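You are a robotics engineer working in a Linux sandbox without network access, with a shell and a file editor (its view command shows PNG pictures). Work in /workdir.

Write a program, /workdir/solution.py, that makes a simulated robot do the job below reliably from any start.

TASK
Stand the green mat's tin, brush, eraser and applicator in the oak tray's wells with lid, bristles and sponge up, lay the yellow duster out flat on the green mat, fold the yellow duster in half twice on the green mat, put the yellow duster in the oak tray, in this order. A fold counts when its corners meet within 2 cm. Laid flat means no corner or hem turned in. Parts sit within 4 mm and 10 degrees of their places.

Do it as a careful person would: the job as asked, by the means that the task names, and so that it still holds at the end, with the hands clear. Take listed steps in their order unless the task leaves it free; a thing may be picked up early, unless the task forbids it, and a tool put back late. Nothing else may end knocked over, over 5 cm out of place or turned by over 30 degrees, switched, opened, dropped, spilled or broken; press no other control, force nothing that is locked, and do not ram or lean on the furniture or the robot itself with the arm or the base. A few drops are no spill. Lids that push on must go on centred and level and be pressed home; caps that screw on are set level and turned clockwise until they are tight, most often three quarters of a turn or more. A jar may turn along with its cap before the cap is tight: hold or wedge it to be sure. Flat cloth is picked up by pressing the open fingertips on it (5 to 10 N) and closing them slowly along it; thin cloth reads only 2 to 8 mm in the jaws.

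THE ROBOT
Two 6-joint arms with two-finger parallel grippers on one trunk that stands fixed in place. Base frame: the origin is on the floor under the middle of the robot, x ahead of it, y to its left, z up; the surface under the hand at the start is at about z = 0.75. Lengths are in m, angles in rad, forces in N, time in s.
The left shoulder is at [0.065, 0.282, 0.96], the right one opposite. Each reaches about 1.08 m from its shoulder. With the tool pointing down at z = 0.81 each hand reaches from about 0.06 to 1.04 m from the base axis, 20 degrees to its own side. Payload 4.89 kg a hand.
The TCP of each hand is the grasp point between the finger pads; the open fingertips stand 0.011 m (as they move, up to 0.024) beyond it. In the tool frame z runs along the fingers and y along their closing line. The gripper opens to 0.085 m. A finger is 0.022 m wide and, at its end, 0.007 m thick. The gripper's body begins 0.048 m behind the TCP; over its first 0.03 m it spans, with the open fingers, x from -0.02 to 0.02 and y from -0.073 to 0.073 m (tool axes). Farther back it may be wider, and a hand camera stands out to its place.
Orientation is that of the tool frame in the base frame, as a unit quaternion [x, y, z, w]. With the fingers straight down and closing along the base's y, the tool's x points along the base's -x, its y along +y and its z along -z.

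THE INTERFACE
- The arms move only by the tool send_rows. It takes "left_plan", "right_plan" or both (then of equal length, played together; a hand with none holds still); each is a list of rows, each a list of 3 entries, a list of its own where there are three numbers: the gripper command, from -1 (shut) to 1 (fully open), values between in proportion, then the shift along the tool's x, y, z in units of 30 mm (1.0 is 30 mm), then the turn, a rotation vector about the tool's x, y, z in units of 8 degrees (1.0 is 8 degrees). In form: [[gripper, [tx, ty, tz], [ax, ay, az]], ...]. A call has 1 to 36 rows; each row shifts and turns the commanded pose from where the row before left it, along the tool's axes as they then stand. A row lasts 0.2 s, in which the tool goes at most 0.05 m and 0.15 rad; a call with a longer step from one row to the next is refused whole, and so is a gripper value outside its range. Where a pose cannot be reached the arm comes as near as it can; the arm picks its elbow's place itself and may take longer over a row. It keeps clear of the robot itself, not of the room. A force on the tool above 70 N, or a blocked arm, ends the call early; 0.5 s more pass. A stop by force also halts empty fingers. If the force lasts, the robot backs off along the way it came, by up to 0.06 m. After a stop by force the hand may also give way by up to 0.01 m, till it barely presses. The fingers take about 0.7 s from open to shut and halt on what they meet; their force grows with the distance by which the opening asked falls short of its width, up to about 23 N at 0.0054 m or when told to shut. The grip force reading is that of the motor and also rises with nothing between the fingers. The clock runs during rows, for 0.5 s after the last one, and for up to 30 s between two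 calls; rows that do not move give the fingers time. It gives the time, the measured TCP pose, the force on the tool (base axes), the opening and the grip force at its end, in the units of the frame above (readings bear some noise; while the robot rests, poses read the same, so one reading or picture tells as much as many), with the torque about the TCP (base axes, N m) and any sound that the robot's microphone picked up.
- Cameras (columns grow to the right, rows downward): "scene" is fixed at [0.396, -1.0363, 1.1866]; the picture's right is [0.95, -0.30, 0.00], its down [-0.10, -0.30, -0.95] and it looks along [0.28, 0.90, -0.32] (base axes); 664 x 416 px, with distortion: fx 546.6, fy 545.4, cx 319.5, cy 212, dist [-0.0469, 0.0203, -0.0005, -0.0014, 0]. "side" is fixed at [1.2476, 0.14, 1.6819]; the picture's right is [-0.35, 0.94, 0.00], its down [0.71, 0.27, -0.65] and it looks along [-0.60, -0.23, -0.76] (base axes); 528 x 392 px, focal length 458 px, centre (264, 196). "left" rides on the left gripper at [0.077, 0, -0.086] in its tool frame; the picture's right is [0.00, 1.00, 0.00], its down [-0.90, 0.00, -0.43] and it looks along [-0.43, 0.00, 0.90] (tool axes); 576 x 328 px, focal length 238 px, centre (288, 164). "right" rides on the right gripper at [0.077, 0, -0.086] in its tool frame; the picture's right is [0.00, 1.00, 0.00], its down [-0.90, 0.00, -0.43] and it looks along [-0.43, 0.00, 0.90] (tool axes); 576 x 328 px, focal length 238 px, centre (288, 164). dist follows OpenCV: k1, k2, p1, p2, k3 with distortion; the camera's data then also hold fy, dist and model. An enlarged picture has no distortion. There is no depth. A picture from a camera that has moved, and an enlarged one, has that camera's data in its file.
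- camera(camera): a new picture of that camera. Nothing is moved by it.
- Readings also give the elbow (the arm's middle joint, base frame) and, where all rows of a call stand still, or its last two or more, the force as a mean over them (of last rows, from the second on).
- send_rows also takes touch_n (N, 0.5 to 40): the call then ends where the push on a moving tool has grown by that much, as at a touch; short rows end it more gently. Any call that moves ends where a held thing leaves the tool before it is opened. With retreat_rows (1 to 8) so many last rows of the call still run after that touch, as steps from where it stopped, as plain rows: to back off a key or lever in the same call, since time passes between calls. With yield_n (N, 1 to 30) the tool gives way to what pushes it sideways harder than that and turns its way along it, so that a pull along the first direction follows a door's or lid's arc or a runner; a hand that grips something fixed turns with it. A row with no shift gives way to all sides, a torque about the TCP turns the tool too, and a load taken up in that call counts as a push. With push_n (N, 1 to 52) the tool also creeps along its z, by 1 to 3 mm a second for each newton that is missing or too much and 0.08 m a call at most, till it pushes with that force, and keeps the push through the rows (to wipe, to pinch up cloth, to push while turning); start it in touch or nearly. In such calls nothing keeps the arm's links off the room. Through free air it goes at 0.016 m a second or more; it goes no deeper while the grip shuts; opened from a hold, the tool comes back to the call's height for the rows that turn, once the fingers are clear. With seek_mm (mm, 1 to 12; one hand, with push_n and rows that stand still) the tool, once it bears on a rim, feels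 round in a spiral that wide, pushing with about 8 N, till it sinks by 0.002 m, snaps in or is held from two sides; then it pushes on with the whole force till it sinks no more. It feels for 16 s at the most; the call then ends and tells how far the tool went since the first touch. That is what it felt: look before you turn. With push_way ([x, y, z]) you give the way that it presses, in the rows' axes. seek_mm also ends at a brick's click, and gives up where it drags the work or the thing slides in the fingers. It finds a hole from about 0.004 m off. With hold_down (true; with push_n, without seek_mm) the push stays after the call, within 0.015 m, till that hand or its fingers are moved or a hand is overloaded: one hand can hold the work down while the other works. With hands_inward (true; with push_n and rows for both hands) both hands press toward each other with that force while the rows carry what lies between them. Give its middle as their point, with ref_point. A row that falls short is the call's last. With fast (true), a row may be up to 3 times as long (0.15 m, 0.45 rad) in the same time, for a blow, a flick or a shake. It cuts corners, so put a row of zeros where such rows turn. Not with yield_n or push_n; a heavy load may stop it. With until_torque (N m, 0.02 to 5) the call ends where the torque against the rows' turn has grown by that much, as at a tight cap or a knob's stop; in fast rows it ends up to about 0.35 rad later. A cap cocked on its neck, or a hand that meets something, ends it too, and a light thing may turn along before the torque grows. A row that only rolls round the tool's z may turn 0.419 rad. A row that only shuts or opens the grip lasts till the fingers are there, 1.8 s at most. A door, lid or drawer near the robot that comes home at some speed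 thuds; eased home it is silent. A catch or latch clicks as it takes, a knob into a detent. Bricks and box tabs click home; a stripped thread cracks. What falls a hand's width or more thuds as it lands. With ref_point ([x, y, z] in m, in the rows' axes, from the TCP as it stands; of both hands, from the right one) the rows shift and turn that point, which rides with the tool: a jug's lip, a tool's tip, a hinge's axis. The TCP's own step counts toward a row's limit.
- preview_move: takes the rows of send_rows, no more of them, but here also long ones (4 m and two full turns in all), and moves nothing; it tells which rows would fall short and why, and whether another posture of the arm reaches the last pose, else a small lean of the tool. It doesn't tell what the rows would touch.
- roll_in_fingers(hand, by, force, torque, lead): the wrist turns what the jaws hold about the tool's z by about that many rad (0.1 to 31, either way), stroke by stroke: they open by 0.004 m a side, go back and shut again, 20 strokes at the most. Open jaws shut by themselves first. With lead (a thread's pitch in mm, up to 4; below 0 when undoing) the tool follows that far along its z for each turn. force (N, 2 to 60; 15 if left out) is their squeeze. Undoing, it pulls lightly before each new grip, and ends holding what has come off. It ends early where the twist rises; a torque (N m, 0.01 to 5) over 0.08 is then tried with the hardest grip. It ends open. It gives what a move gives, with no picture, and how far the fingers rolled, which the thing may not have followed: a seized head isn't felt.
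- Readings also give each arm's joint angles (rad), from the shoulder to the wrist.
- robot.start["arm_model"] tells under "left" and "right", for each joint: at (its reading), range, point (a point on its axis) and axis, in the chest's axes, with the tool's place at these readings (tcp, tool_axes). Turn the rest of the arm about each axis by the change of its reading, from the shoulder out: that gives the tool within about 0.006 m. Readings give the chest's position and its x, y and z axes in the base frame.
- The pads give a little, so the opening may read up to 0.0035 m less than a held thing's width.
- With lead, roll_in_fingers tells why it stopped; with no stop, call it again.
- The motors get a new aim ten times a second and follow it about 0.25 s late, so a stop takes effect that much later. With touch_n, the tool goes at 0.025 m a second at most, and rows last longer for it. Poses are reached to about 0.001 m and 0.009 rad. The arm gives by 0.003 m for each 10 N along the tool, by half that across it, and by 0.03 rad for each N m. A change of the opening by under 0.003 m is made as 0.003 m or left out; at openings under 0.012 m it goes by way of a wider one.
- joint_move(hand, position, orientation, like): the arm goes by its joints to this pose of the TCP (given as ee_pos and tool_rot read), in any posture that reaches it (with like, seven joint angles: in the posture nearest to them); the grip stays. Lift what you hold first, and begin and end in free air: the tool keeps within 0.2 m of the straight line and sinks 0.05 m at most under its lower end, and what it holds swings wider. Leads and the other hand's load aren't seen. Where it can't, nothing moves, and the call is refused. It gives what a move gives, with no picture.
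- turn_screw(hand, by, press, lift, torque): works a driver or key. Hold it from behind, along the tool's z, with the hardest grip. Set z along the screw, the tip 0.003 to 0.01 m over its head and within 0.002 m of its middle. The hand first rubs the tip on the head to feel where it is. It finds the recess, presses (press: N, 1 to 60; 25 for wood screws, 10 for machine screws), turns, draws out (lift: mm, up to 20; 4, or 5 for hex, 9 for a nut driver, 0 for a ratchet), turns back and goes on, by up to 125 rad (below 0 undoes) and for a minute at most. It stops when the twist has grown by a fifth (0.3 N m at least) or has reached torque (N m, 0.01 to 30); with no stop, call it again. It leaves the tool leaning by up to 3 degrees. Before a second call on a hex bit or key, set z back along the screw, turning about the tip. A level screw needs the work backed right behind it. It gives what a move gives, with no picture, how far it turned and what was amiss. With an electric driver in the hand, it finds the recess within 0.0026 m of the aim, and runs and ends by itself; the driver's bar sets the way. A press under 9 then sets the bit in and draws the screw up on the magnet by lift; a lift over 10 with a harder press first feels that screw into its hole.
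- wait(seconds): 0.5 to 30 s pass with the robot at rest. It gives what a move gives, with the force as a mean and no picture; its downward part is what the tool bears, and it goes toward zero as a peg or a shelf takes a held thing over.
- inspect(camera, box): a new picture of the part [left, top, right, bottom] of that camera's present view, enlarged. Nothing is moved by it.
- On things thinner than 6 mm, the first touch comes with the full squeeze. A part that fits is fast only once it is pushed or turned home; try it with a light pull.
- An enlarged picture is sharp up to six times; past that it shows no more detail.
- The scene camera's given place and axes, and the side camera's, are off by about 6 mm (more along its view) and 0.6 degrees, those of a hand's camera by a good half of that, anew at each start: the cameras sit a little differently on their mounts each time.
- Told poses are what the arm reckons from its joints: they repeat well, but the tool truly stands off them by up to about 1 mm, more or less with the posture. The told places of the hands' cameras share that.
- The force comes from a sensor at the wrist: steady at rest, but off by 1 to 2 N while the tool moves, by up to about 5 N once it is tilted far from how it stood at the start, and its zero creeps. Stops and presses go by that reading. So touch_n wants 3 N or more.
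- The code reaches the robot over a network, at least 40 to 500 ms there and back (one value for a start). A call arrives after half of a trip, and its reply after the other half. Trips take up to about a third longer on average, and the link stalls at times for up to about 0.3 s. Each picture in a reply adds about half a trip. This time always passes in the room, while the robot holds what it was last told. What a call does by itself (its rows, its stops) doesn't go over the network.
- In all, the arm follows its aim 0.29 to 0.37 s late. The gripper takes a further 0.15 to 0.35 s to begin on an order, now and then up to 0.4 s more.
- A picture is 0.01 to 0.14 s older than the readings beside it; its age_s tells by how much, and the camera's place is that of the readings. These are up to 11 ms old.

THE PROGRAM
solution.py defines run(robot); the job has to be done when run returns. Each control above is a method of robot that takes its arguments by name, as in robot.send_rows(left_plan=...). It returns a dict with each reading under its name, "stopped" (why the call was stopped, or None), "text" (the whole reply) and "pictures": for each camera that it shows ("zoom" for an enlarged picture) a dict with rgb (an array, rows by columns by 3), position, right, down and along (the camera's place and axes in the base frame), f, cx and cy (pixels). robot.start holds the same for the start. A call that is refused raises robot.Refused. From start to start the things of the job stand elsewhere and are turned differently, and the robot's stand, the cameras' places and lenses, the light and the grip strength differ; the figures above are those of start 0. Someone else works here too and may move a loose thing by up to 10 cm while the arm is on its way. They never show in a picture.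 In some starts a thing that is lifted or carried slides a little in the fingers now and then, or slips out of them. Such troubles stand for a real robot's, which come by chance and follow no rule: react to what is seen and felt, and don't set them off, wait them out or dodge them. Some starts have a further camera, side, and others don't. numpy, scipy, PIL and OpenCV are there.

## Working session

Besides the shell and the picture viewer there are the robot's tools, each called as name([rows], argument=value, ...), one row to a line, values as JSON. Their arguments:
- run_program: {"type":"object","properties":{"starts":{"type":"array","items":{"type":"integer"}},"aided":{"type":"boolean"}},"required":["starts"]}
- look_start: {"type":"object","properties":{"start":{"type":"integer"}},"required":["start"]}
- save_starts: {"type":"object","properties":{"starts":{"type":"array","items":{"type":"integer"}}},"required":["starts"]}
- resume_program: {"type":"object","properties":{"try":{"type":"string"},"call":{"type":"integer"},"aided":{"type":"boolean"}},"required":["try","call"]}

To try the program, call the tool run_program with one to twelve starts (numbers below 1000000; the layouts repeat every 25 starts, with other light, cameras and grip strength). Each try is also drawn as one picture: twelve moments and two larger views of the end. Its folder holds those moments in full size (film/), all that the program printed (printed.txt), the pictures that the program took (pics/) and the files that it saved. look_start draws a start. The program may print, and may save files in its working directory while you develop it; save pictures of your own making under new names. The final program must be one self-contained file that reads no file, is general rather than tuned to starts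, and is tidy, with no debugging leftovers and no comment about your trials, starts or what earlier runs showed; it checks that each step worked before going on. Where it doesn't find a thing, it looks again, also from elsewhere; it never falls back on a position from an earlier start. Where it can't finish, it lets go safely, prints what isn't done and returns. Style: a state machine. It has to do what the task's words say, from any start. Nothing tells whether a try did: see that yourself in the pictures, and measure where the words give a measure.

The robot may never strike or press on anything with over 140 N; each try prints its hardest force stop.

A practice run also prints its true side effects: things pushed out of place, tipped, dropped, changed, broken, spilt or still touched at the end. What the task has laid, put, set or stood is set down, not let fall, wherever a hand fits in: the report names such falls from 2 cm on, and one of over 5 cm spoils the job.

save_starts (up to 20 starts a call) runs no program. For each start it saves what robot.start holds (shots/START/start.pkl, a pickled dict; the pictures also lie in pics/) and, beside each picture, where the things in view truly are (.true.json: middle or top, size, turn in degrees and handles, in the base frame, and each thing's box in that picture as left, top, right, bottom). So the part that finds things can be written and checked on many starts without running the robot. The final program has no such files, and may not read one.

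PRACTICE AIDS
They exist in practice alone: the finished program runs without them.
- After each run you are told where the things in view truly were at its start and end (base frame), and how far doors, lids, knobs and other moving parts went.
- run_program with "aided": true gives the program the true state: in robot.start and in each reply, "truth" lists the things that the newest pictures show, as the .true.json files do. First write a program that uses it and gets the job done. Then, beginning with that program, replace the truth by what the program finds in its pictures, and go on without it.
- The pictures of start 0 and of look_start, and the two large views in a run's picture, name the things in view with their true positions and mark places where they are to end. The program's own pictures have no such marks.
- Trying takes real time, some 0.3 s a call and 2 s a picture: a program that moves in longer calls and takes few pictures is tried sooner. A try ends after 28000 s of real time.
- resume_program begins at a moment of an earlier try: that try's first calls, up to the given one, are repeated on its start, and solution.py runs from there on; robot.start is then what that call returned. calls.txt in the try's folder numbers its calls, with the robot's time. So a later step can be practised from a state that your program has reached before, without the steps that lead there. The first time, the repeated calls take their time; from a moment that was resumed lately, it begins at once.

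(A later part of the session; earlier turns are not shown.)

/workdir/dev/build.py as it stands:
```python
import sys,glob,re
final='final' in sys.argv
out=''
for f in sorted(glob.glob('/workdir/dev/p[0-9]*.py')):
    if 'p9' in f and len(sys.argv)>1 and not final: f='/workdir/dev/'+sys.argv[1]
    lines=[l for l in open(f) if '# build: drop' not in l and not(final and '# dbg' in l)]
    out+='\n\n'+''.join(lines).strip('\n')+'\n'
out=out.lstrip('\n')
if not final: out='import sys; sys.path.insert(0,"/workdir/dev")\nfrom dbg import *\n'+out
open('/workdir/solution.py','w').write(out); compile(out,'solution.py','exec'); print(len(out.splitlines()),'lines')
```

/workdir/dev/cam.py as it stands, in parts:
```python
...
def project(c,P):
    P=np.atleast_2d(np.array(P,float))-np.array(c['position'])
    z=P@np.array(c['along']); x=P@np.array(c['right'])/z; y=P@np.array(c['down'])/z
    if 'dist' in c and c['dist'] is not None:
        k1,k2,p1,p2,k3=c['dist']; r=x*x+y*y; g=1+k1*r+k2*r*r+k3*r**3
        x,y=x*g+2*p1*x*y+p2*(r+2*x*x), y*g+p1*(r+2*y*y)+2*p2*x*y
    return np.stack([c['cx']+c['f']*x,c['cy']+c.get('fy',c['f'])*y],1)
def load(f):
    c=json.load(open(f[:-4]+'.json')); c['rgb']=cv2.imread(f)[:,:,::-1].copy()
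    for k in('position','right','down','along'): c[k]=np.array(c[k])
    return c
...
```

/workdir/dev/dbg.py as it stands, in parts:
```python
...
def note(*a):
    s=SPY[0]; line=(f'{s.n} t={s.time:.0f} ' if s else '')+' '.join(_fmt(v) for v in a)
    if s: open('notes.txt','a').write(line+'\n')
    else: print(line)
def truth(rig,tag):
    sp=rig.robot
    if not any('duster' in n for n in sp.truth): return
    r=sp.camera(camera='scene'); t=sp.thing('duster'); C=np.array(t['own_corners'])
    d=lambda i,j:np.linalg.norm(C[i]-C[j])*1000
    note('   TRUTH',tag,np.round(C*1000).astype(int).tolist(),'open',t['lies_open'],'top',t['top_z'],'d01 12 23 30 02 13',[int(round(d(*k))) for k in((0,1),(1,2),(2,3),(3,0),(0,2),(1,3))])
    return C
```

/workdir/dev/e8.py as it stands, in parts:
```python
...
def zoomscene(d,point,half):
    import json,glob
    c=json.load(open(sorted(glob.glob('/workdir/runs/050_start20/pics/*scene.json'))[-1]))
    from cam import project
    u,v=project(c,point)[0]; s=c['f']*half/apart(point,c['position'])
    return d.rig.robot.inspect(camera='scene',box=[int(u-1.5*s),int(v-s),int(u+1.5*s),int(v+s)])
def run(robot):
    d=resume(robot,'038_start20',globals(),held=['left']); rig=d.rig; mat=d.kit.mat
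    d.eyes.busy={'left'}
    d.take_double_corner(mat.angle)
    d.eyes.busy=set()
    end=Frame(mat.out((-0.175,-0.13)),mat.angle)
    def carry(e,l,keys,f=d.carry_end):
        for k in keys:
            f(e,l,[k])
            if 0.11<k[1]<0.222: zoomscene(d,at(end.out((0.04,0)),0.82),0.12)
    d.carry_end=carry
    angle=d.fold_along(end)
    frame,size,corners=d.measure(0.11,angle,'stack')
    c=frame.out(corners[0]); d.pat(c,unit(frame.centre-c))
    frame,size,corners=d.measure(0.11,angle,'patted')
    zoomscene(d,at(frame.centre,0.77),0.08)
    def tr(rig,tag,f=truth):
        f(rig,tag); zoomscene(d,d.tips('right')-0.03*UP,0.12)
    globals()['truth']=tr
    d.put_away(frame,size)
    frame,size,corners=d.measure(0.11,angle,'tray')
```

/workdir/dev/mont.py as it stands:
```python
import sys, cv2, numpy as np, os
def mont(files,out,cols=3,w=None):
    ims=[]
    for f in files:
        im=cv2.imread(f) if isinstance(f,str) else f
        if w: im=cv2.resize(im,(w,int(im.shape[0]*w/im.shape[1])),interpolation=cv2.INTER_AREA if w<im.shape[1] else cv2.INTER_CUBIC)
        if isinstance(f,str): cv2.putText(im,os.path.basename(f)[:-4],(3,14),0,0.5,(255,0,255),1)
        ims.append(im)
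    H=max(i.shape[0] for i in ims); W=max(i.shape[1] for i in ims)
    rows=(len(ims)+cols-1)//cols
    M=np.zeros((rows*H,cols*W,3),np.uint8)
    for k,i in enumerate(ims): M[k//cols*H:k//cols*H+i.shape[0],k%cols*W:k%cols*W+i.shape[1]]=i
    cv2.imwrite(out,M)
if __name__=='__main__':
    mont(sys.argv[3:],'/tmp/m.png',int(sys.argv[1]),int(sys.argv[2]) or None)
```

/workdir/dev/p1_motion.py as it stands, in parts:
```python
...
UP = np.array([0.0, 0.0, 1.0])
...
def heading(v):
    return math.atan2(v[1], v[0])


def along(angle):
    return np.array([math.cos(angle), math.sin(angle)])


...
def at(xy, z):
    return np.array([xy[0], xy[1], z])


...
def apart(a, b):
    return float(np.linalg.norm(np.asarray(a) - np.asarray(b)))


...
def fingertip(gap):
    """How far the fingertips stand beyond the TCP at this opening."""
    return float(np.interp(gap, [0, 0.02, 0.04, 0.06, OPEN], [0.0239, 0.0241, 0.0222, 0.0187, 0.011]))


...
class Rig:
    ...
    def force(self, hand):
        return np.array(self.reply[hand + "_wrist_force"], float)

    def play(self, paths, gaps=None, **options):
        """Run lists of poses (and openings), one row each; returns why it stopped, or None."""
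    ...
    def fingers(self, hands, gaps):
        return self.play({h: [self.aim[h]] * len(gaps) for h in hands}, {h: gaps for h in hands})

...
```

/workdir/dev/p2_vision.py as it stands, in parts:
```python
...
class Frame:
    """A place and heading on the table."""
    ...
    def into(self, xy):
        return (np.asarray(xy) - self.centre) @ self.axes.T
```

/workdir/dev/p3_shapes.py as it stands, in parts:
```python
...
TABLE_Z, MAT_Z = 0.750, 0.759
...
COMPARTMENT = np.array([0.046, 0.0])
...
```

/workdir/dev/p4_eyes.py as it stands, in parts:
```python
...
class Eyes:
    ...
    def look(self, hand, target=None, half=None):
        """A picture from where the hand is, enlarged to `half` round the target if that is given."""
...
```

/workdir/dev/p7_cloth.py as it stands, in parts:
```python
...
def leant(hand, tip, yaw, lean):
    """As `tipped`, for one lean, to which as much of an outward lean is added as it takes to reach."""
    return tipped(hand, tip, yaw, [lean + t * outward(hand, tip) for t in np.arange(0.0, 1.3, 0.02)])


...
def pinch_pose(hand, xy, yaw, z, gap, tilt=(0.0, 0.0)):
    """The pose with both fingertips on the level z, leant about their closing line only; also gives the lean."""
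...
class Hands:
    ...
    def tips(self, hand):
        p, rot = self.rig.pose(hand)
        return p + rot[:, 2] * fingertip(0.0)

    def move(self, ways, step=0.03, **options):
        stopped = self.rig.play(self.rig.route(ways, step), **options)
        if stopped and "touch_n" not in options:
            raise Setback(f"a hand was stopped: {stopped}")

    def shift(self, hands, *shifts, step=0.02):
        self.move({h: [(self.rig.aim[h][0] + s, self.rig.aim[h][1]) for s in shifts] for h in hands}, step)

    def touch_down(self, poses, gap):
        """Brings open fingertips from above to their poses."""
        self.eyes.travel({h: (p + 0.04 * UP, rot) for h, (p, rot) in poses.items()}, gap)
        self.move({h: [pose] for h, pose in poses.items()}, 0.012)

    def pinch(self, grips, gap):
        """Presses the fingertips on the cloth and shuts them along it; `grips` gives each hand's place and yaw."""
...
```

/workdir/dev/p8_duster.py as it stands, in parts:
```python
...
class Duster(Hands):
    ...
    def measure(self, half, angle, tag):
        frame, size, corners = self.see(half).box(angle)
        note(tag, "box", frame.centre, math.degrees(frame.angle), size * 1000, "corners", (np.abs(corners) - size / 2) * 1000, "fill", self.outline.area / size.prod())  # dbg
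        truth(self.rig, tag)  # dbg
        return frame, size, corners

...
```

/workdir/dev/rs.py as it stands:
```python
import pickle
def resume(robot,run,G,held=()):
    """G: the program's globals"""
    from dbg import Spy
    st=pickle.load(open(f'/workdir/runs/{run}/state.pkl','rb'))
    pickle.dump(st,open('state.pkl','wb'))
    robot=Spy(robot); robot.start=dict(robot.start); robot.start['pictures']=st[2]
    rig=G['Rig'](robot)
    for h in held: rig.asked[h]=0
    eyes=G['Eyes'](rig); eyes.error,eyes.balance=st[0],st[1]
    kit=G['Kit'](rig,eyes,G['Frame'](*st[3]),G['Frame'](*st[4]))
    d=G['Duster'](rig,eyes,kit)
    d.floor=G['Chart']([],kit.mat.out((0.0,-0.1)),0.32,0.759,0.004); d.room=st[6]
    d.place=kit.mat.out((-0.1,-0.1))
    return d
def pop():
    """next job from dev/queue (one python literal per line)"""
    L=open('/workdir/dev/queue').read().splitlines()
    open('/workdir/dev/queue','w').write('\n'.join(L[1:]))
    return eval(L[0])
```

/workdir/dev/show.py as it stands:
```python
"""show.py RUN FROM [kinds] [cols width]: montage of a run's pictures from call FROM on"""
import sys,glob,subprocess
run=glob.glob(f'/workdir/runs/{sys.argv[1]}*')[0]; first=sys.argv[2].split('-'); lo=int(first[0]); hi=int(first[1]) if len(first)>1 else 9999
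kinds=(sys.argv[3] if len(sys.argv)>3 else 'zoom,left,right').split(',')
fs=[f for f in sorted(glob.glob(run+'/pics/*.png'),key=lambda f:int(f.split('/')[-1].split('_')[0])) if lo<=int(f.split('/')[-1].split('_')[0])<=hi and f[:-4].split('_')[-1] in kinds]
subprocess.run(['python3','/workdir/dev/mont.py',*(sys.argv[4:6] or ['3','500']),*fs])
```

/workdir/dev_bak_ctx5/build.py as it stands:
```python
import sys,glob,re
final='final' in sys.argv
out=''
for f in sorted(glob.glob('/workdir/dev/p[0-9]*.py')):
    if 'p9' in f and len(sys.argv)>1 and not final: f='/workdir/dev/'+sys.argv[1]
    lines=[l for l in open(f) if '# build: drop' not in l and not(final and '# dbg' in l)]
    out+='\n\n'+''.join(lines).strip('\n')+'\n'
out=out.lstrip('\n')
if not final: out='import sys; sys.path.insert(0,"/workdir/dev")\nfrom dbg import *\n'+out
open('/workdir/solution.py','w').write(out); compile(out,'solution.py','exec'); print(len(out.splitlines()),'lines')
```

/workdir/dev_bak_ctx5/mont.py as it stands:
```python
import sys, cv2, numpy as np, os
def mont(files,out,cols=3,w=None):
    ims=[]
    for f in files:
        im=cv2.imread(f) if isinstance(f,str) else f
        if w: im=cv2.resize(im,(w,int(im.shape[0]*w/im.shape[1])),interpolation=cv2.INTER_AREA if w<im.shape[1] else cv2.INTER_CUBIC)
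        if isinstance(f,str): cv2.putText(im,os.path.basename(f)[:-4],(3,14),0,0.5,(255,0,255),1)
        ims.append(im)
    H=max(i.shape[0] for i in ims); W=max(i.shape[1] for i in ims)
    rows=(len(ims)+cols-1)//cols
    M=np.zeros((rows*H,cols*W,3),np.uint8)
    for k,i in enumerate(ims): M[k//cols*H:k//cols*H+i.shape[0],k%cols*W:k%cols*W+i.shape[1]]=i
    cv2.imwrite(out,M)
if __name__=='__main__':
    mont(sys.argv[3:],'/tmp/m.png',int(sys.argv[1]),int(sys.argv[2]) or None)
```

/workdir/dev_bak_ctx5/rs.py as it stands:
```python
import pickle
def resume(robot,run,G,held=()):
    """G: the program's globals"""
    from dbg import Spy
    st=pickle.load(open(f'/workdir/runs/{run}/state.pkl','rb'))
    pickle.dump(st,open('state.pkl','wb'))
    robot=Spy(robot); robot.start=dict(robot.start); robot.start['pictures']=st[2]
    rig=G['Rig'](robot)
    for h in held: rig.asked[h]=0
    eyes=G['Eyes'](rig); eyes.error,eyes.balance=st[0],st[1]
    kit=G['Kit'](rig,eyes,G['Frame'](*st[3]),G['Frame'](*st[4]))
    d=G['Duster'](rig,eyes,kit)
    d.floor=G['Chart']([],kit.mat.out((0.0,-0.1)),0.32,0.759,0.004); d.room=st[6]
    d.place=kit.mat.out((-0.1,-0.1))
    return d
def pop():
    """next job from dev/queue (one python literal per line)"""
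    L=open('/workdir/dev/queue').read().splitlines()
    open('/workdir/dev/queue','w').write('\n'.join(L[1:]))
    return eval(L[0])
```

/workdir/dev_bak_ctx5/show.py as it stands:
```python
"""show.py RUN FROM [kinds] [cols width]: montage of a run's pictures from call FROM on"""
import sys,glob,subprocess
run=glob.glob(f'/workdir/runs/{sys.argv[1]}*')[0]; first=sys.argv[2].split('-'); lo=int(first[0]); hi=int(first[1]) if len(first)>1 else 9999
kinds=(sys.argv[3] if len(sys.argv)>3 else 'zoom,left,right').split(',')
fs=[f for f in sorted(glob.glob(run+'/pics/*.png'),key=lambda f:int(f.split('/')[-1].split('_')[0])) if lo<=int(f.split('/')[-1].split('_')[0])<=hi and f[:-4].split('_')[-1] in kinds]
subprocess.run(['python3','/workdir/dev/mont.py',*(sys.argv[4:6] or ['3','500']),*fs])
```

View /tmp/m.png

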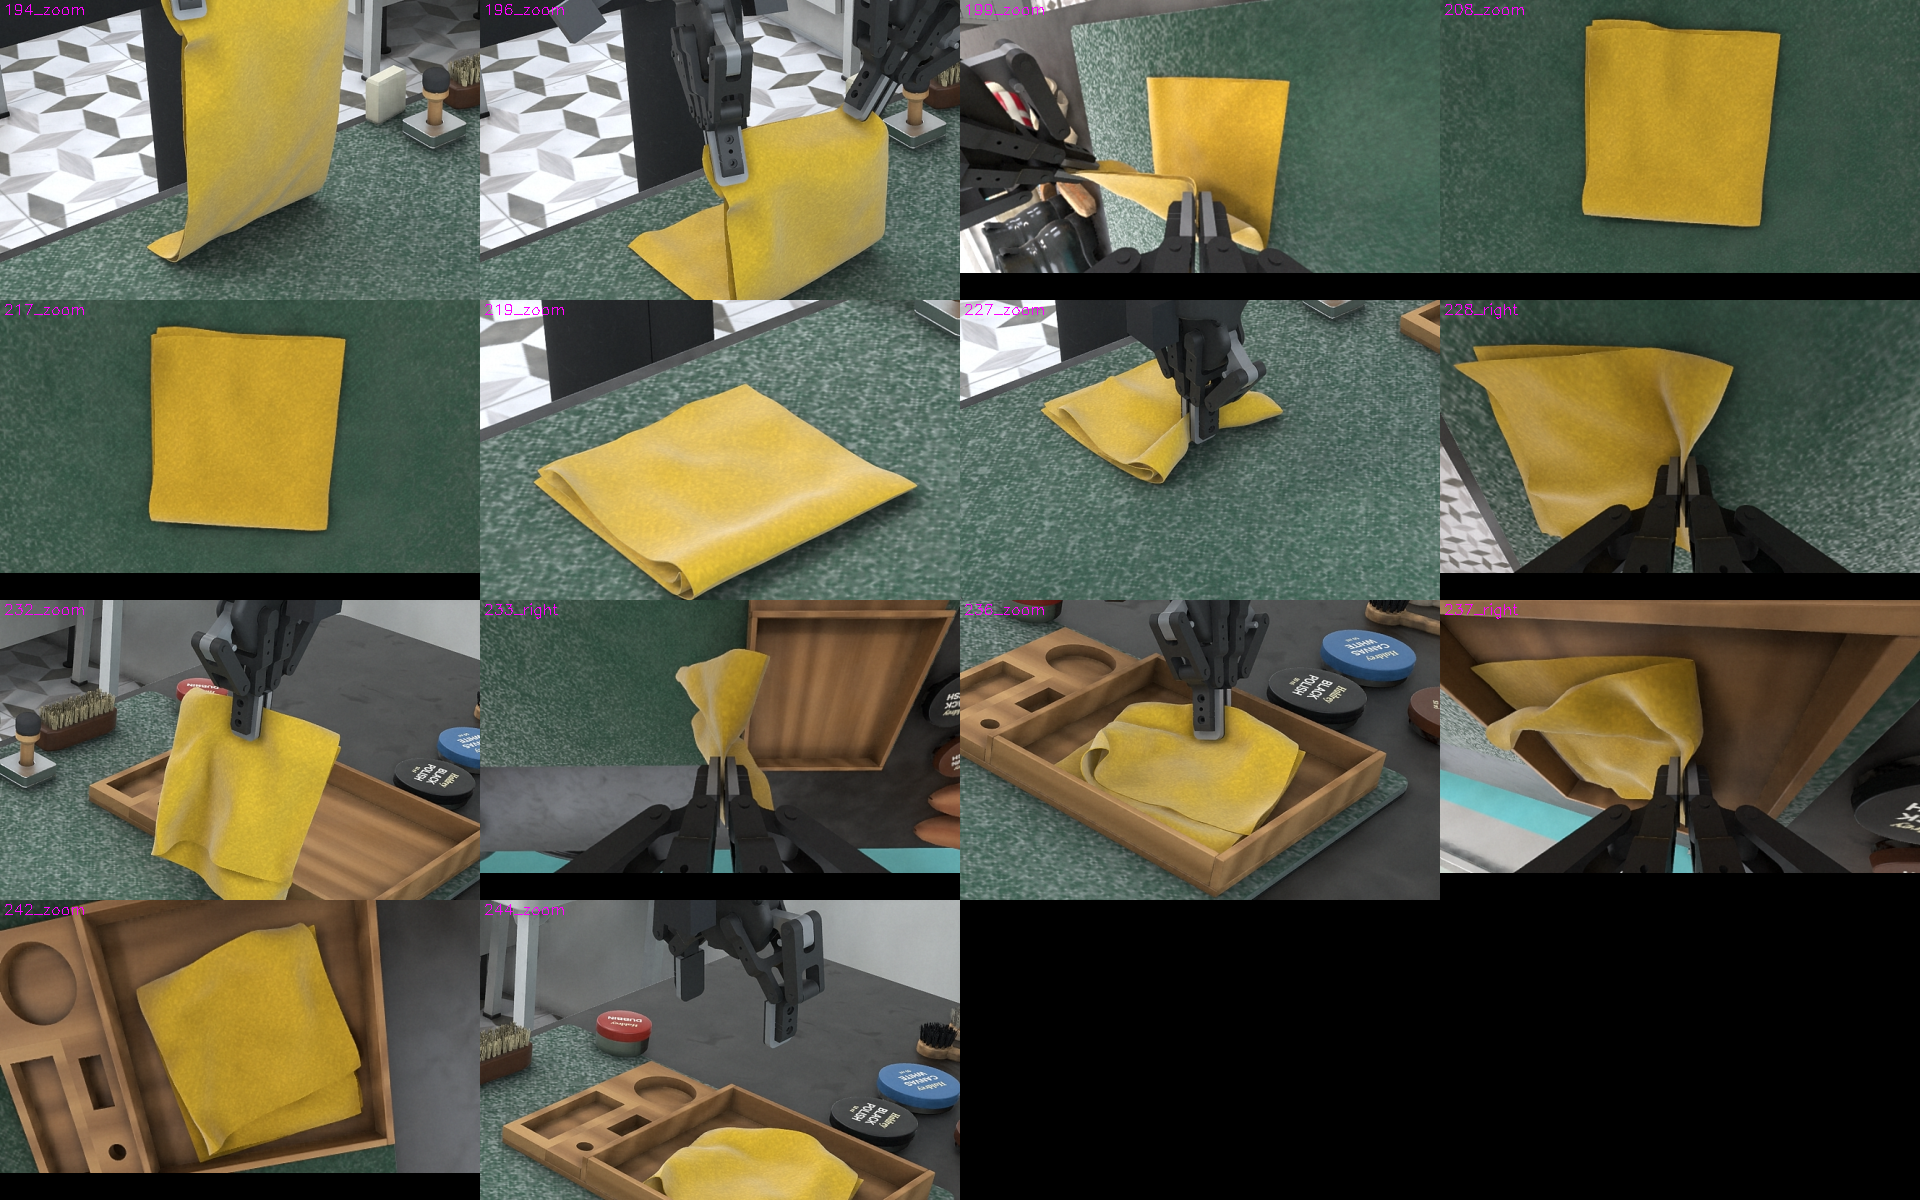

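```bash
cd /workdir/dev
cat > e9.py <<'EOF'
from rs import resume,pop
def zoomscene(d,point,half):
    import json,glob
    c=json.load(open(sorted(glob.glob('/workdir/runs/050_start20/pics/*scene.json'))[-1]))
    from cam import project
    u,v=project(c,point)[0]; s=c['f']*half/apart(point,c['position'])
    return d.rig.robot.inspect(camera='scene',box=[int(u-1.5*s),int(v-s),int(u+1.5*s),int(v+s)])
def tr(d,tag):
    zoomscene(d,d.tips('right')-0.04*UP,0.13); d.eyes.look('right'); return truth(d.rig,tag)
def edge(d,stack,size,bite,tilt,push,step):
    rig=d.rig; hand='right'; way=-stack.axes[0]; e=stack.out((size[0]/2,0)); yaw=stack.angle-math.pi/2
    gap=bite+0.008
    d.touch_down({hand: pinch_pose(hand, e + way * (bite - gap / 2), yaw, MAT_Z+0.005, gap, way * tilt)[0]}, gap)
    rig.play({hand: [rig.aim[hand]] * 4}, push_n=push); note('torque',rig.reply['right_torque'],rig.force(hand))
    p, rot = rig.aim[hand]; p=p-UP*push*0.0003
    gaps=list(np.repeat(list(np.linspace(gap,0.012,round((gap-0.012)/step)+1)[1:])+[0.0],3))+[0.0]*2
    path = [(p + at(way, -tilt) * (gap - g) / 2 - rot[:, 2] * (fingertip(g) - fingertip(gap)), rot) for g in gaps]
    rig.play({hand: path}, {hand: gaps}); note('closed',rig.gap(hand),rig.force(hand))
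    d.shift([hand], *[0.004 * UP] * 3); note('gap',rig.gap(hand))
    tr(d,'pinched')
    box = Frame(d.kit.tray.out(COMPARTMENT), d.kit.tray.angle + math.pi / 2)
    P=lambda s,z,l: leant(hand, at(box.out((s, 0.0)), z), box.angle - math.pi / 2, -l * box.axes[0])[0]
    p, rot = rig.aim[hand]
    d.move({hand: [(p + at(-0.03 * stack.axes[0], 0.08), rot), (p + at(-0.05 * stack.axes[0], 0.17), rot), P(-0.14,0.94,0)]}, 0.02)
    rig.robot.wait(seconds=1)
    T=tr(d,'hanging'); L=0.94-T[:,2].min(); note('L',L)
    d.move({hand:[P(*k) for k in ((-0.14,0.768+L,0),(-0.05,0.765+L,0.2),(L-0.11,0.835,0.4),(L-0.085,0.80,0.5),(L-0.07,0.779,0.5))]},0.012)
    tr(d,'in')
    rig.fingers([hand], [0.02]); d.shift([hand], at(0.015 * box.axes[0], 0.03), at(0.02 * box.axes[0], 0.08))
def corner(d,stack,size,depth,gap,direction,lean):
    rig=d.rig; hand='right'; b=along(stack.angle+math.pi/4)
    d.pinch({hand:(stack.out(size/2)-b*depth,heading(b))},gap)
    d.shift([hand], *[0.004 * UP] * 3); tr(d,'pinched')
    box = Frame(d.kit.tray.out(COMPARTMENT), d.kit.tray.angle + direction)
    P=lambda s,z,l: leant(hand, at(box.out((s, 0.0)), z), box.angle, -l * box.axes[0])[0]
    p, rot = rig.aim[hand]
    d.move({hand: [(p + at(-0.04 * b, 0.10), rot), (p + at(-0.09 * b, 0.24), rot), P(-0.17,1.02,0)]}, 0.02)
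    rig.robot.wait(seconds=1)
    T=tr(d,'hanging'); L=1.02-T[:,2].min(); note('L',L,'offset',box.into(T[:,:2].mean(0)))
    d.move({hand:[P(*k) for k in ((-0.17,0.765+L,0),(-0.06,0.76+L,0),(0,0.90,lean/2))]},0.012)
    tr(d,'half')
    d.move({hand:[P(*k) for k in ((0.06,0.83,lean),(0.085,0.795,lean),(0.092,0.775,lean))]},0.012)
    tr(d,'in')
    rig.fingers([hand], [0.025]); d.shift([hand], at(0.01 * box.axes[0], 0.03), at(0.01 * box.axes[0], 0.08))
def run(robot):
    name,v=pop()
    d=resume(robot,'038_start20',globals()); note(name,v)
    stack,size=Frame((0.7013,-0.367),math.radians(1.19)),np.array([0.1497,0.1482])
    globals()[name](d,stack,size,*v)
    d.place = d.kit.tray.out(COMPARTMENT)
    d.measure(0.13,0,'tray')
EOF
printf "('corner',(0.015,0.058,2.356,0.3))\n('edge',(0.038,0.02,6,0.004))\n" > queue; python3 build.py e9.py
```

```text
1468 lines
```

resume_program(try="055_start20", call=182, aided=true)

```text
start 20: the program ran to its end; ended at 418 s after 27 calls; force stops 0; side effects: none; picture: runs/056_start20/film.png
truly, at the start (base frame, m): red dubbin tin middle [0.654, 0.109, 0.773], turned -142.0 degrees; goat-hair buffing brush middle [0.611, -0.043, 0.779], turned -93.0 degrees; sponge-tipped applicator middle [0.642, -0.142, 0.794], turned -90.0 degrees; suede eraser middle [0.589, -0.167, 0.781], turned -71.0 degrees; yellow duster middle [0.697, 0.272, 0.767], its own corners [[0.594, 0.292, 0.767], [0.609, 0.218, 0.76], [0.791, 0.275, 0.751], [0.755, 0.376, 0.759]], 28% lying open; green mat top [0.8, -0.36, 0.759], turned 180.0 degrees; oak tray top [0.908, -0.025, 0.765], turned 180.0 degrees; green mat middle [0.8, -0.24, 0.754], turned -90.0 degrees; steel applicator holder middle [0.642, -0.142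, 0.766], turned -90.0 degrees; canvas white lid middle [0.9, 0.26, 0.764], turned -105.0 degrees; canvas white tin middle [0.9, 0.26, 0.758], turned -105.0 degrees; oak valet tray middle [0.862, -0.025, 0.774], turned -90.0 degrees; black polish dauber middle [0.912, 0.38, 0.764], turned 10.0 degrees; black polish lid middle [0.91, 0.16, 0.764], turned -80.0 degrees; black polish tin middle [0.91, 0.16, 0.758], turned -80.0 degrees; white-bristled dauber middle [0.913, 0.44, 0.764], turned 5.0 degrees
truly, at the end (base frame, m): red dubbin tin middle [0.654, 0.109, 0.773], turned -142.0 degrees; goat-hair buffing brush middle [0.611, -0.043, 0.779], turned -93.0 degrees; sponge-tipped applicator middle [0.642, -0.142, 0.794], turned -90.0 degrees; suede eraser middle [0.584, -0.152, 0.781], turned -81.0 degrees; yellow duster middle [0.885, -0.023, 0.778], its own corners [[0.94, -0.097, 0.766], [0.973, -0.059, 0.766], [0.979, -0.039, 0.766], [0.924, -0.106, 0.768]], 23% lying open; green mat top [0.8, -0.36, 0.759], turned 180.0 degrees; oak tray top [0.908, -0.025, 0.765], turned 180.0 degrees; oak valet tray middle [0.862, -0.025, 0.774], turned -90.0 degrees; green mat middle [0.8, -0.24, 0.754], turned -90.0 degrees; black polish lid middle [0.91, 0.16, 0.764], turned -80.0 degrees; steel applicator holder middle [0.642, -0.142, 0.766], turned -90.0 degrees; brown polish lid middle [1.0, 0.22, 0.764], turned -60.0 degrees; brown polish tin middle [1.0, 0.22, 0.758], turned -60.0 degrees; canvas white lid middle [0.9, 0.26, 0.764], turned -105.0 degrees; canvas white tin middle [0.9, 0.26, 0.758], turned -105.0 degrees
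```

resume_program(try="055_start20", call=182, aided=true)

```text
start 20: the program ran to its end; ended at 411 s after 24 calls; force stops 0; side effects: none; picture: runs/057_start20/film.png
truly, at the start (base frame, m): red dubbin tin middle [0.654, 0.109, 0.773], turned -142.0 degrees; goat-hair buffing brush middle [0.611, -0.043, 0.779], turned -93.0 degrees; sponge-tipped applicator middle [0.642, -0.142, 0.794], turned -90.0 degrees; suede eraser middle [0.589, -0.167, 0.781], turned -71.0 degrees; yellow duster middle [0.697, 0.272, 0.767], its own corners [[0.594, 0.292, 0.767], [0.609, 0.218, 0.76], [0.791, 0.275, 0.751], [0.755, 0.376, 0.759]], 28% lying open; green mat top [0.8, -0.36, 0.759], turned 180.0 degrees; oak tray top [0.908, -0.025, 0.765], turned 180.0 degrees; green mat middle [0.8, -0.24, 0.754], turned -90.0 degrees; steel applicator holder middle [0.642, -0.142, 0.766], turned -90.0 degrees; canvas white lid middle [0.9, 0.26, 0.764], turned -105.0 degrees; canvas white tin middle [0.9, 0.26, 0.758], turned -105.0 degrees; oak valet tray middle [0.862, -0.025, 0.774], turned -90.0 degrees; black polish dauber middle [0.912, 0.38, 0.764], turned 10.0 degrees; black polish lid middle [0.91, 0.16, 0.764], turned -80.0 degrees; black polish tin middle [0.91, 0.16, 0.758], turned -80.0 degrees; white-bristled dauber middle [0.913, 0.44, 0.764], turned 5.0 degrees
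truly, at the end (base frame, m): red dubbin tin middle [0.654, 0.109, 0.773], turned -142.0 degrees; goat-hair buffing brush middle [0.611, -0.043, 0.779], turned -93.0 degrees; sponge-tipped applicator middle [0.642, -0.142, 0.794], turned -90.0 degrees; suede eraser middle [0.584, -0.152, 0.781], turned -81.0 degrees; yellow duster middle [0.919, -0.015, 0.771], its own corners [[0.999, -0.072, 0.768], [0.98, -0.074, 0.766], [0.95, -0.079, 0.765], [0.995, -0.056, 0.771]], 24% lying open; green mat top [0.8, -0.36, 0.759], turned 180.0 degrees; oak tray top [0.908, -0.025, 0.765], turned 180.0 degrees; oak valet tray middle [0.862, -0.025, 0.774], turned -90.0 degrees; green mat middle [0.8, -0.24, 0.754], turned -90.0 degrees; black polish lid middle [0.91, 0.16, 0.764], turned -80.0 degrees; steel applicator holder middle [0.642, -0.142, 0.766], turned -90.0 degrees; brown polish lid middle [1.0, 0.22, 0.764], turned -60.0 degrees; brown polish tin middle [1.0, 0.22, 0.758], turned -60.0 degrees; canvas white lid middle [0.9, 0.26, 0.764], turned -105.0 degrees; canvas white tin middle [0.9, 0.26, 0.758], turned -105.0 degrees
```

```bash
cd /workdir/dev; cat ../runs/05[67]_start20/notes.txt; python3 show.py 056 219 zoom,right 5 400; cp /tmp/m.png /tmp/a.png; python3 show.py 057 219 zoom,right 5 400; python3 mont.py 1 0 /tmp/a.png /tmp/m.png
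```

```text
0 t=370 corner [0.015 0.058 2.356 0.3]
4 t=383 pinched [[right 0.0024 6.6 0]]
8 t=384    TRUTH pinched [[631 -434 761] [635 -440 761] [634 -441 760] [641 -434 766]] open 0.23 top 0.789 d01 12 23 30 02 13 [7 2 12 11 8 10]
13 t=394    TRUTH hanging [[1055 -181 876] [1045 -136 859] [1040 -123 857] [1059 -211 887]] open 0.12 top 1.046 d01 12 23 30 02 13 [49 14 95 32 63 81]
13 t=394 L 0.163 offset [-0.198 -0.00318]
17 t=401    TRUTH half [[965 -93 766] [986 -46 766] [984 -26 766] [947 -127 790]] open 0.14 top 0.926 d01 12 23 30 02 13 [51 20 110 45 70 93]
21 t=405    TRUTH in [[942 -95 766] [973 -58 766] [979 -38 766] [925 -105 766]] open 0.21 top 0.81 d01 12 23 30 02 13 [48 21 86 20 68 67]
26 t=418 tray box [0.8865 -0.02735] -4.252 [144.4 135.4] corners [[-14.68 -4.512] [-15.19 -1.533] [-10.42 -18.32] [8.477 2.705]] fill 1.059
27 t=418    TRUTH tray [[940 -97 766] [973 -59 766] [979 -39 766] [924 -106 768]] open 0.23 top 0.806 d01 12 23 30 02 13 [50 21 87 18 70 68]
0 t=370 edge [0.038 0.02 6 0.004]
4 t=378 torque [0.07 0.01 -0.02] [-1 -0.6 5.6]
5 t=385 closed 0.0073 [5.3 0 8.9]
6 t=386 gap 0.0053
9 t=386    TRUTH pinched [[621 -437 762] [625 -442 761] [632 -442 759] [632 -438 767]] open 0.24 top 0.784 d01 12 23 30 02 13 [6 7 9 12 12 10]
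14 t=394    TRUTH hanging [[963 -164 807] [961 -144 804] [958 -140 804] [966 -179 825]] open 0.1 top 0.956 d01 12 23 30 02 13 [20 5 45 24 25 41]
14 t=394 L 0.136
18 t=401    TRUTH in [[999 -72 768] [980 -74 766] [950 -79 766] [994 -55 772]] open 0.23 top 0.804 d01 12 23 30 02 13 [19 30 50 18 50 24]
23 t=411 tray box [0.9175 -0.01502] 11.41 [147.5 150.6] corners [[-4.406 -1.303] [-3.69 -1.721] [-6.92 -2.623] [-4.532 -1.756]] fill 0.9928
24 t=411    TRUTH tray [[999 -72 768] [980 -74 766] [950 -79 765] [995 -56 771]] open 0.24 top 0.799 d01 12 23 30 02 13 [19 30 51 17 50 24]
```

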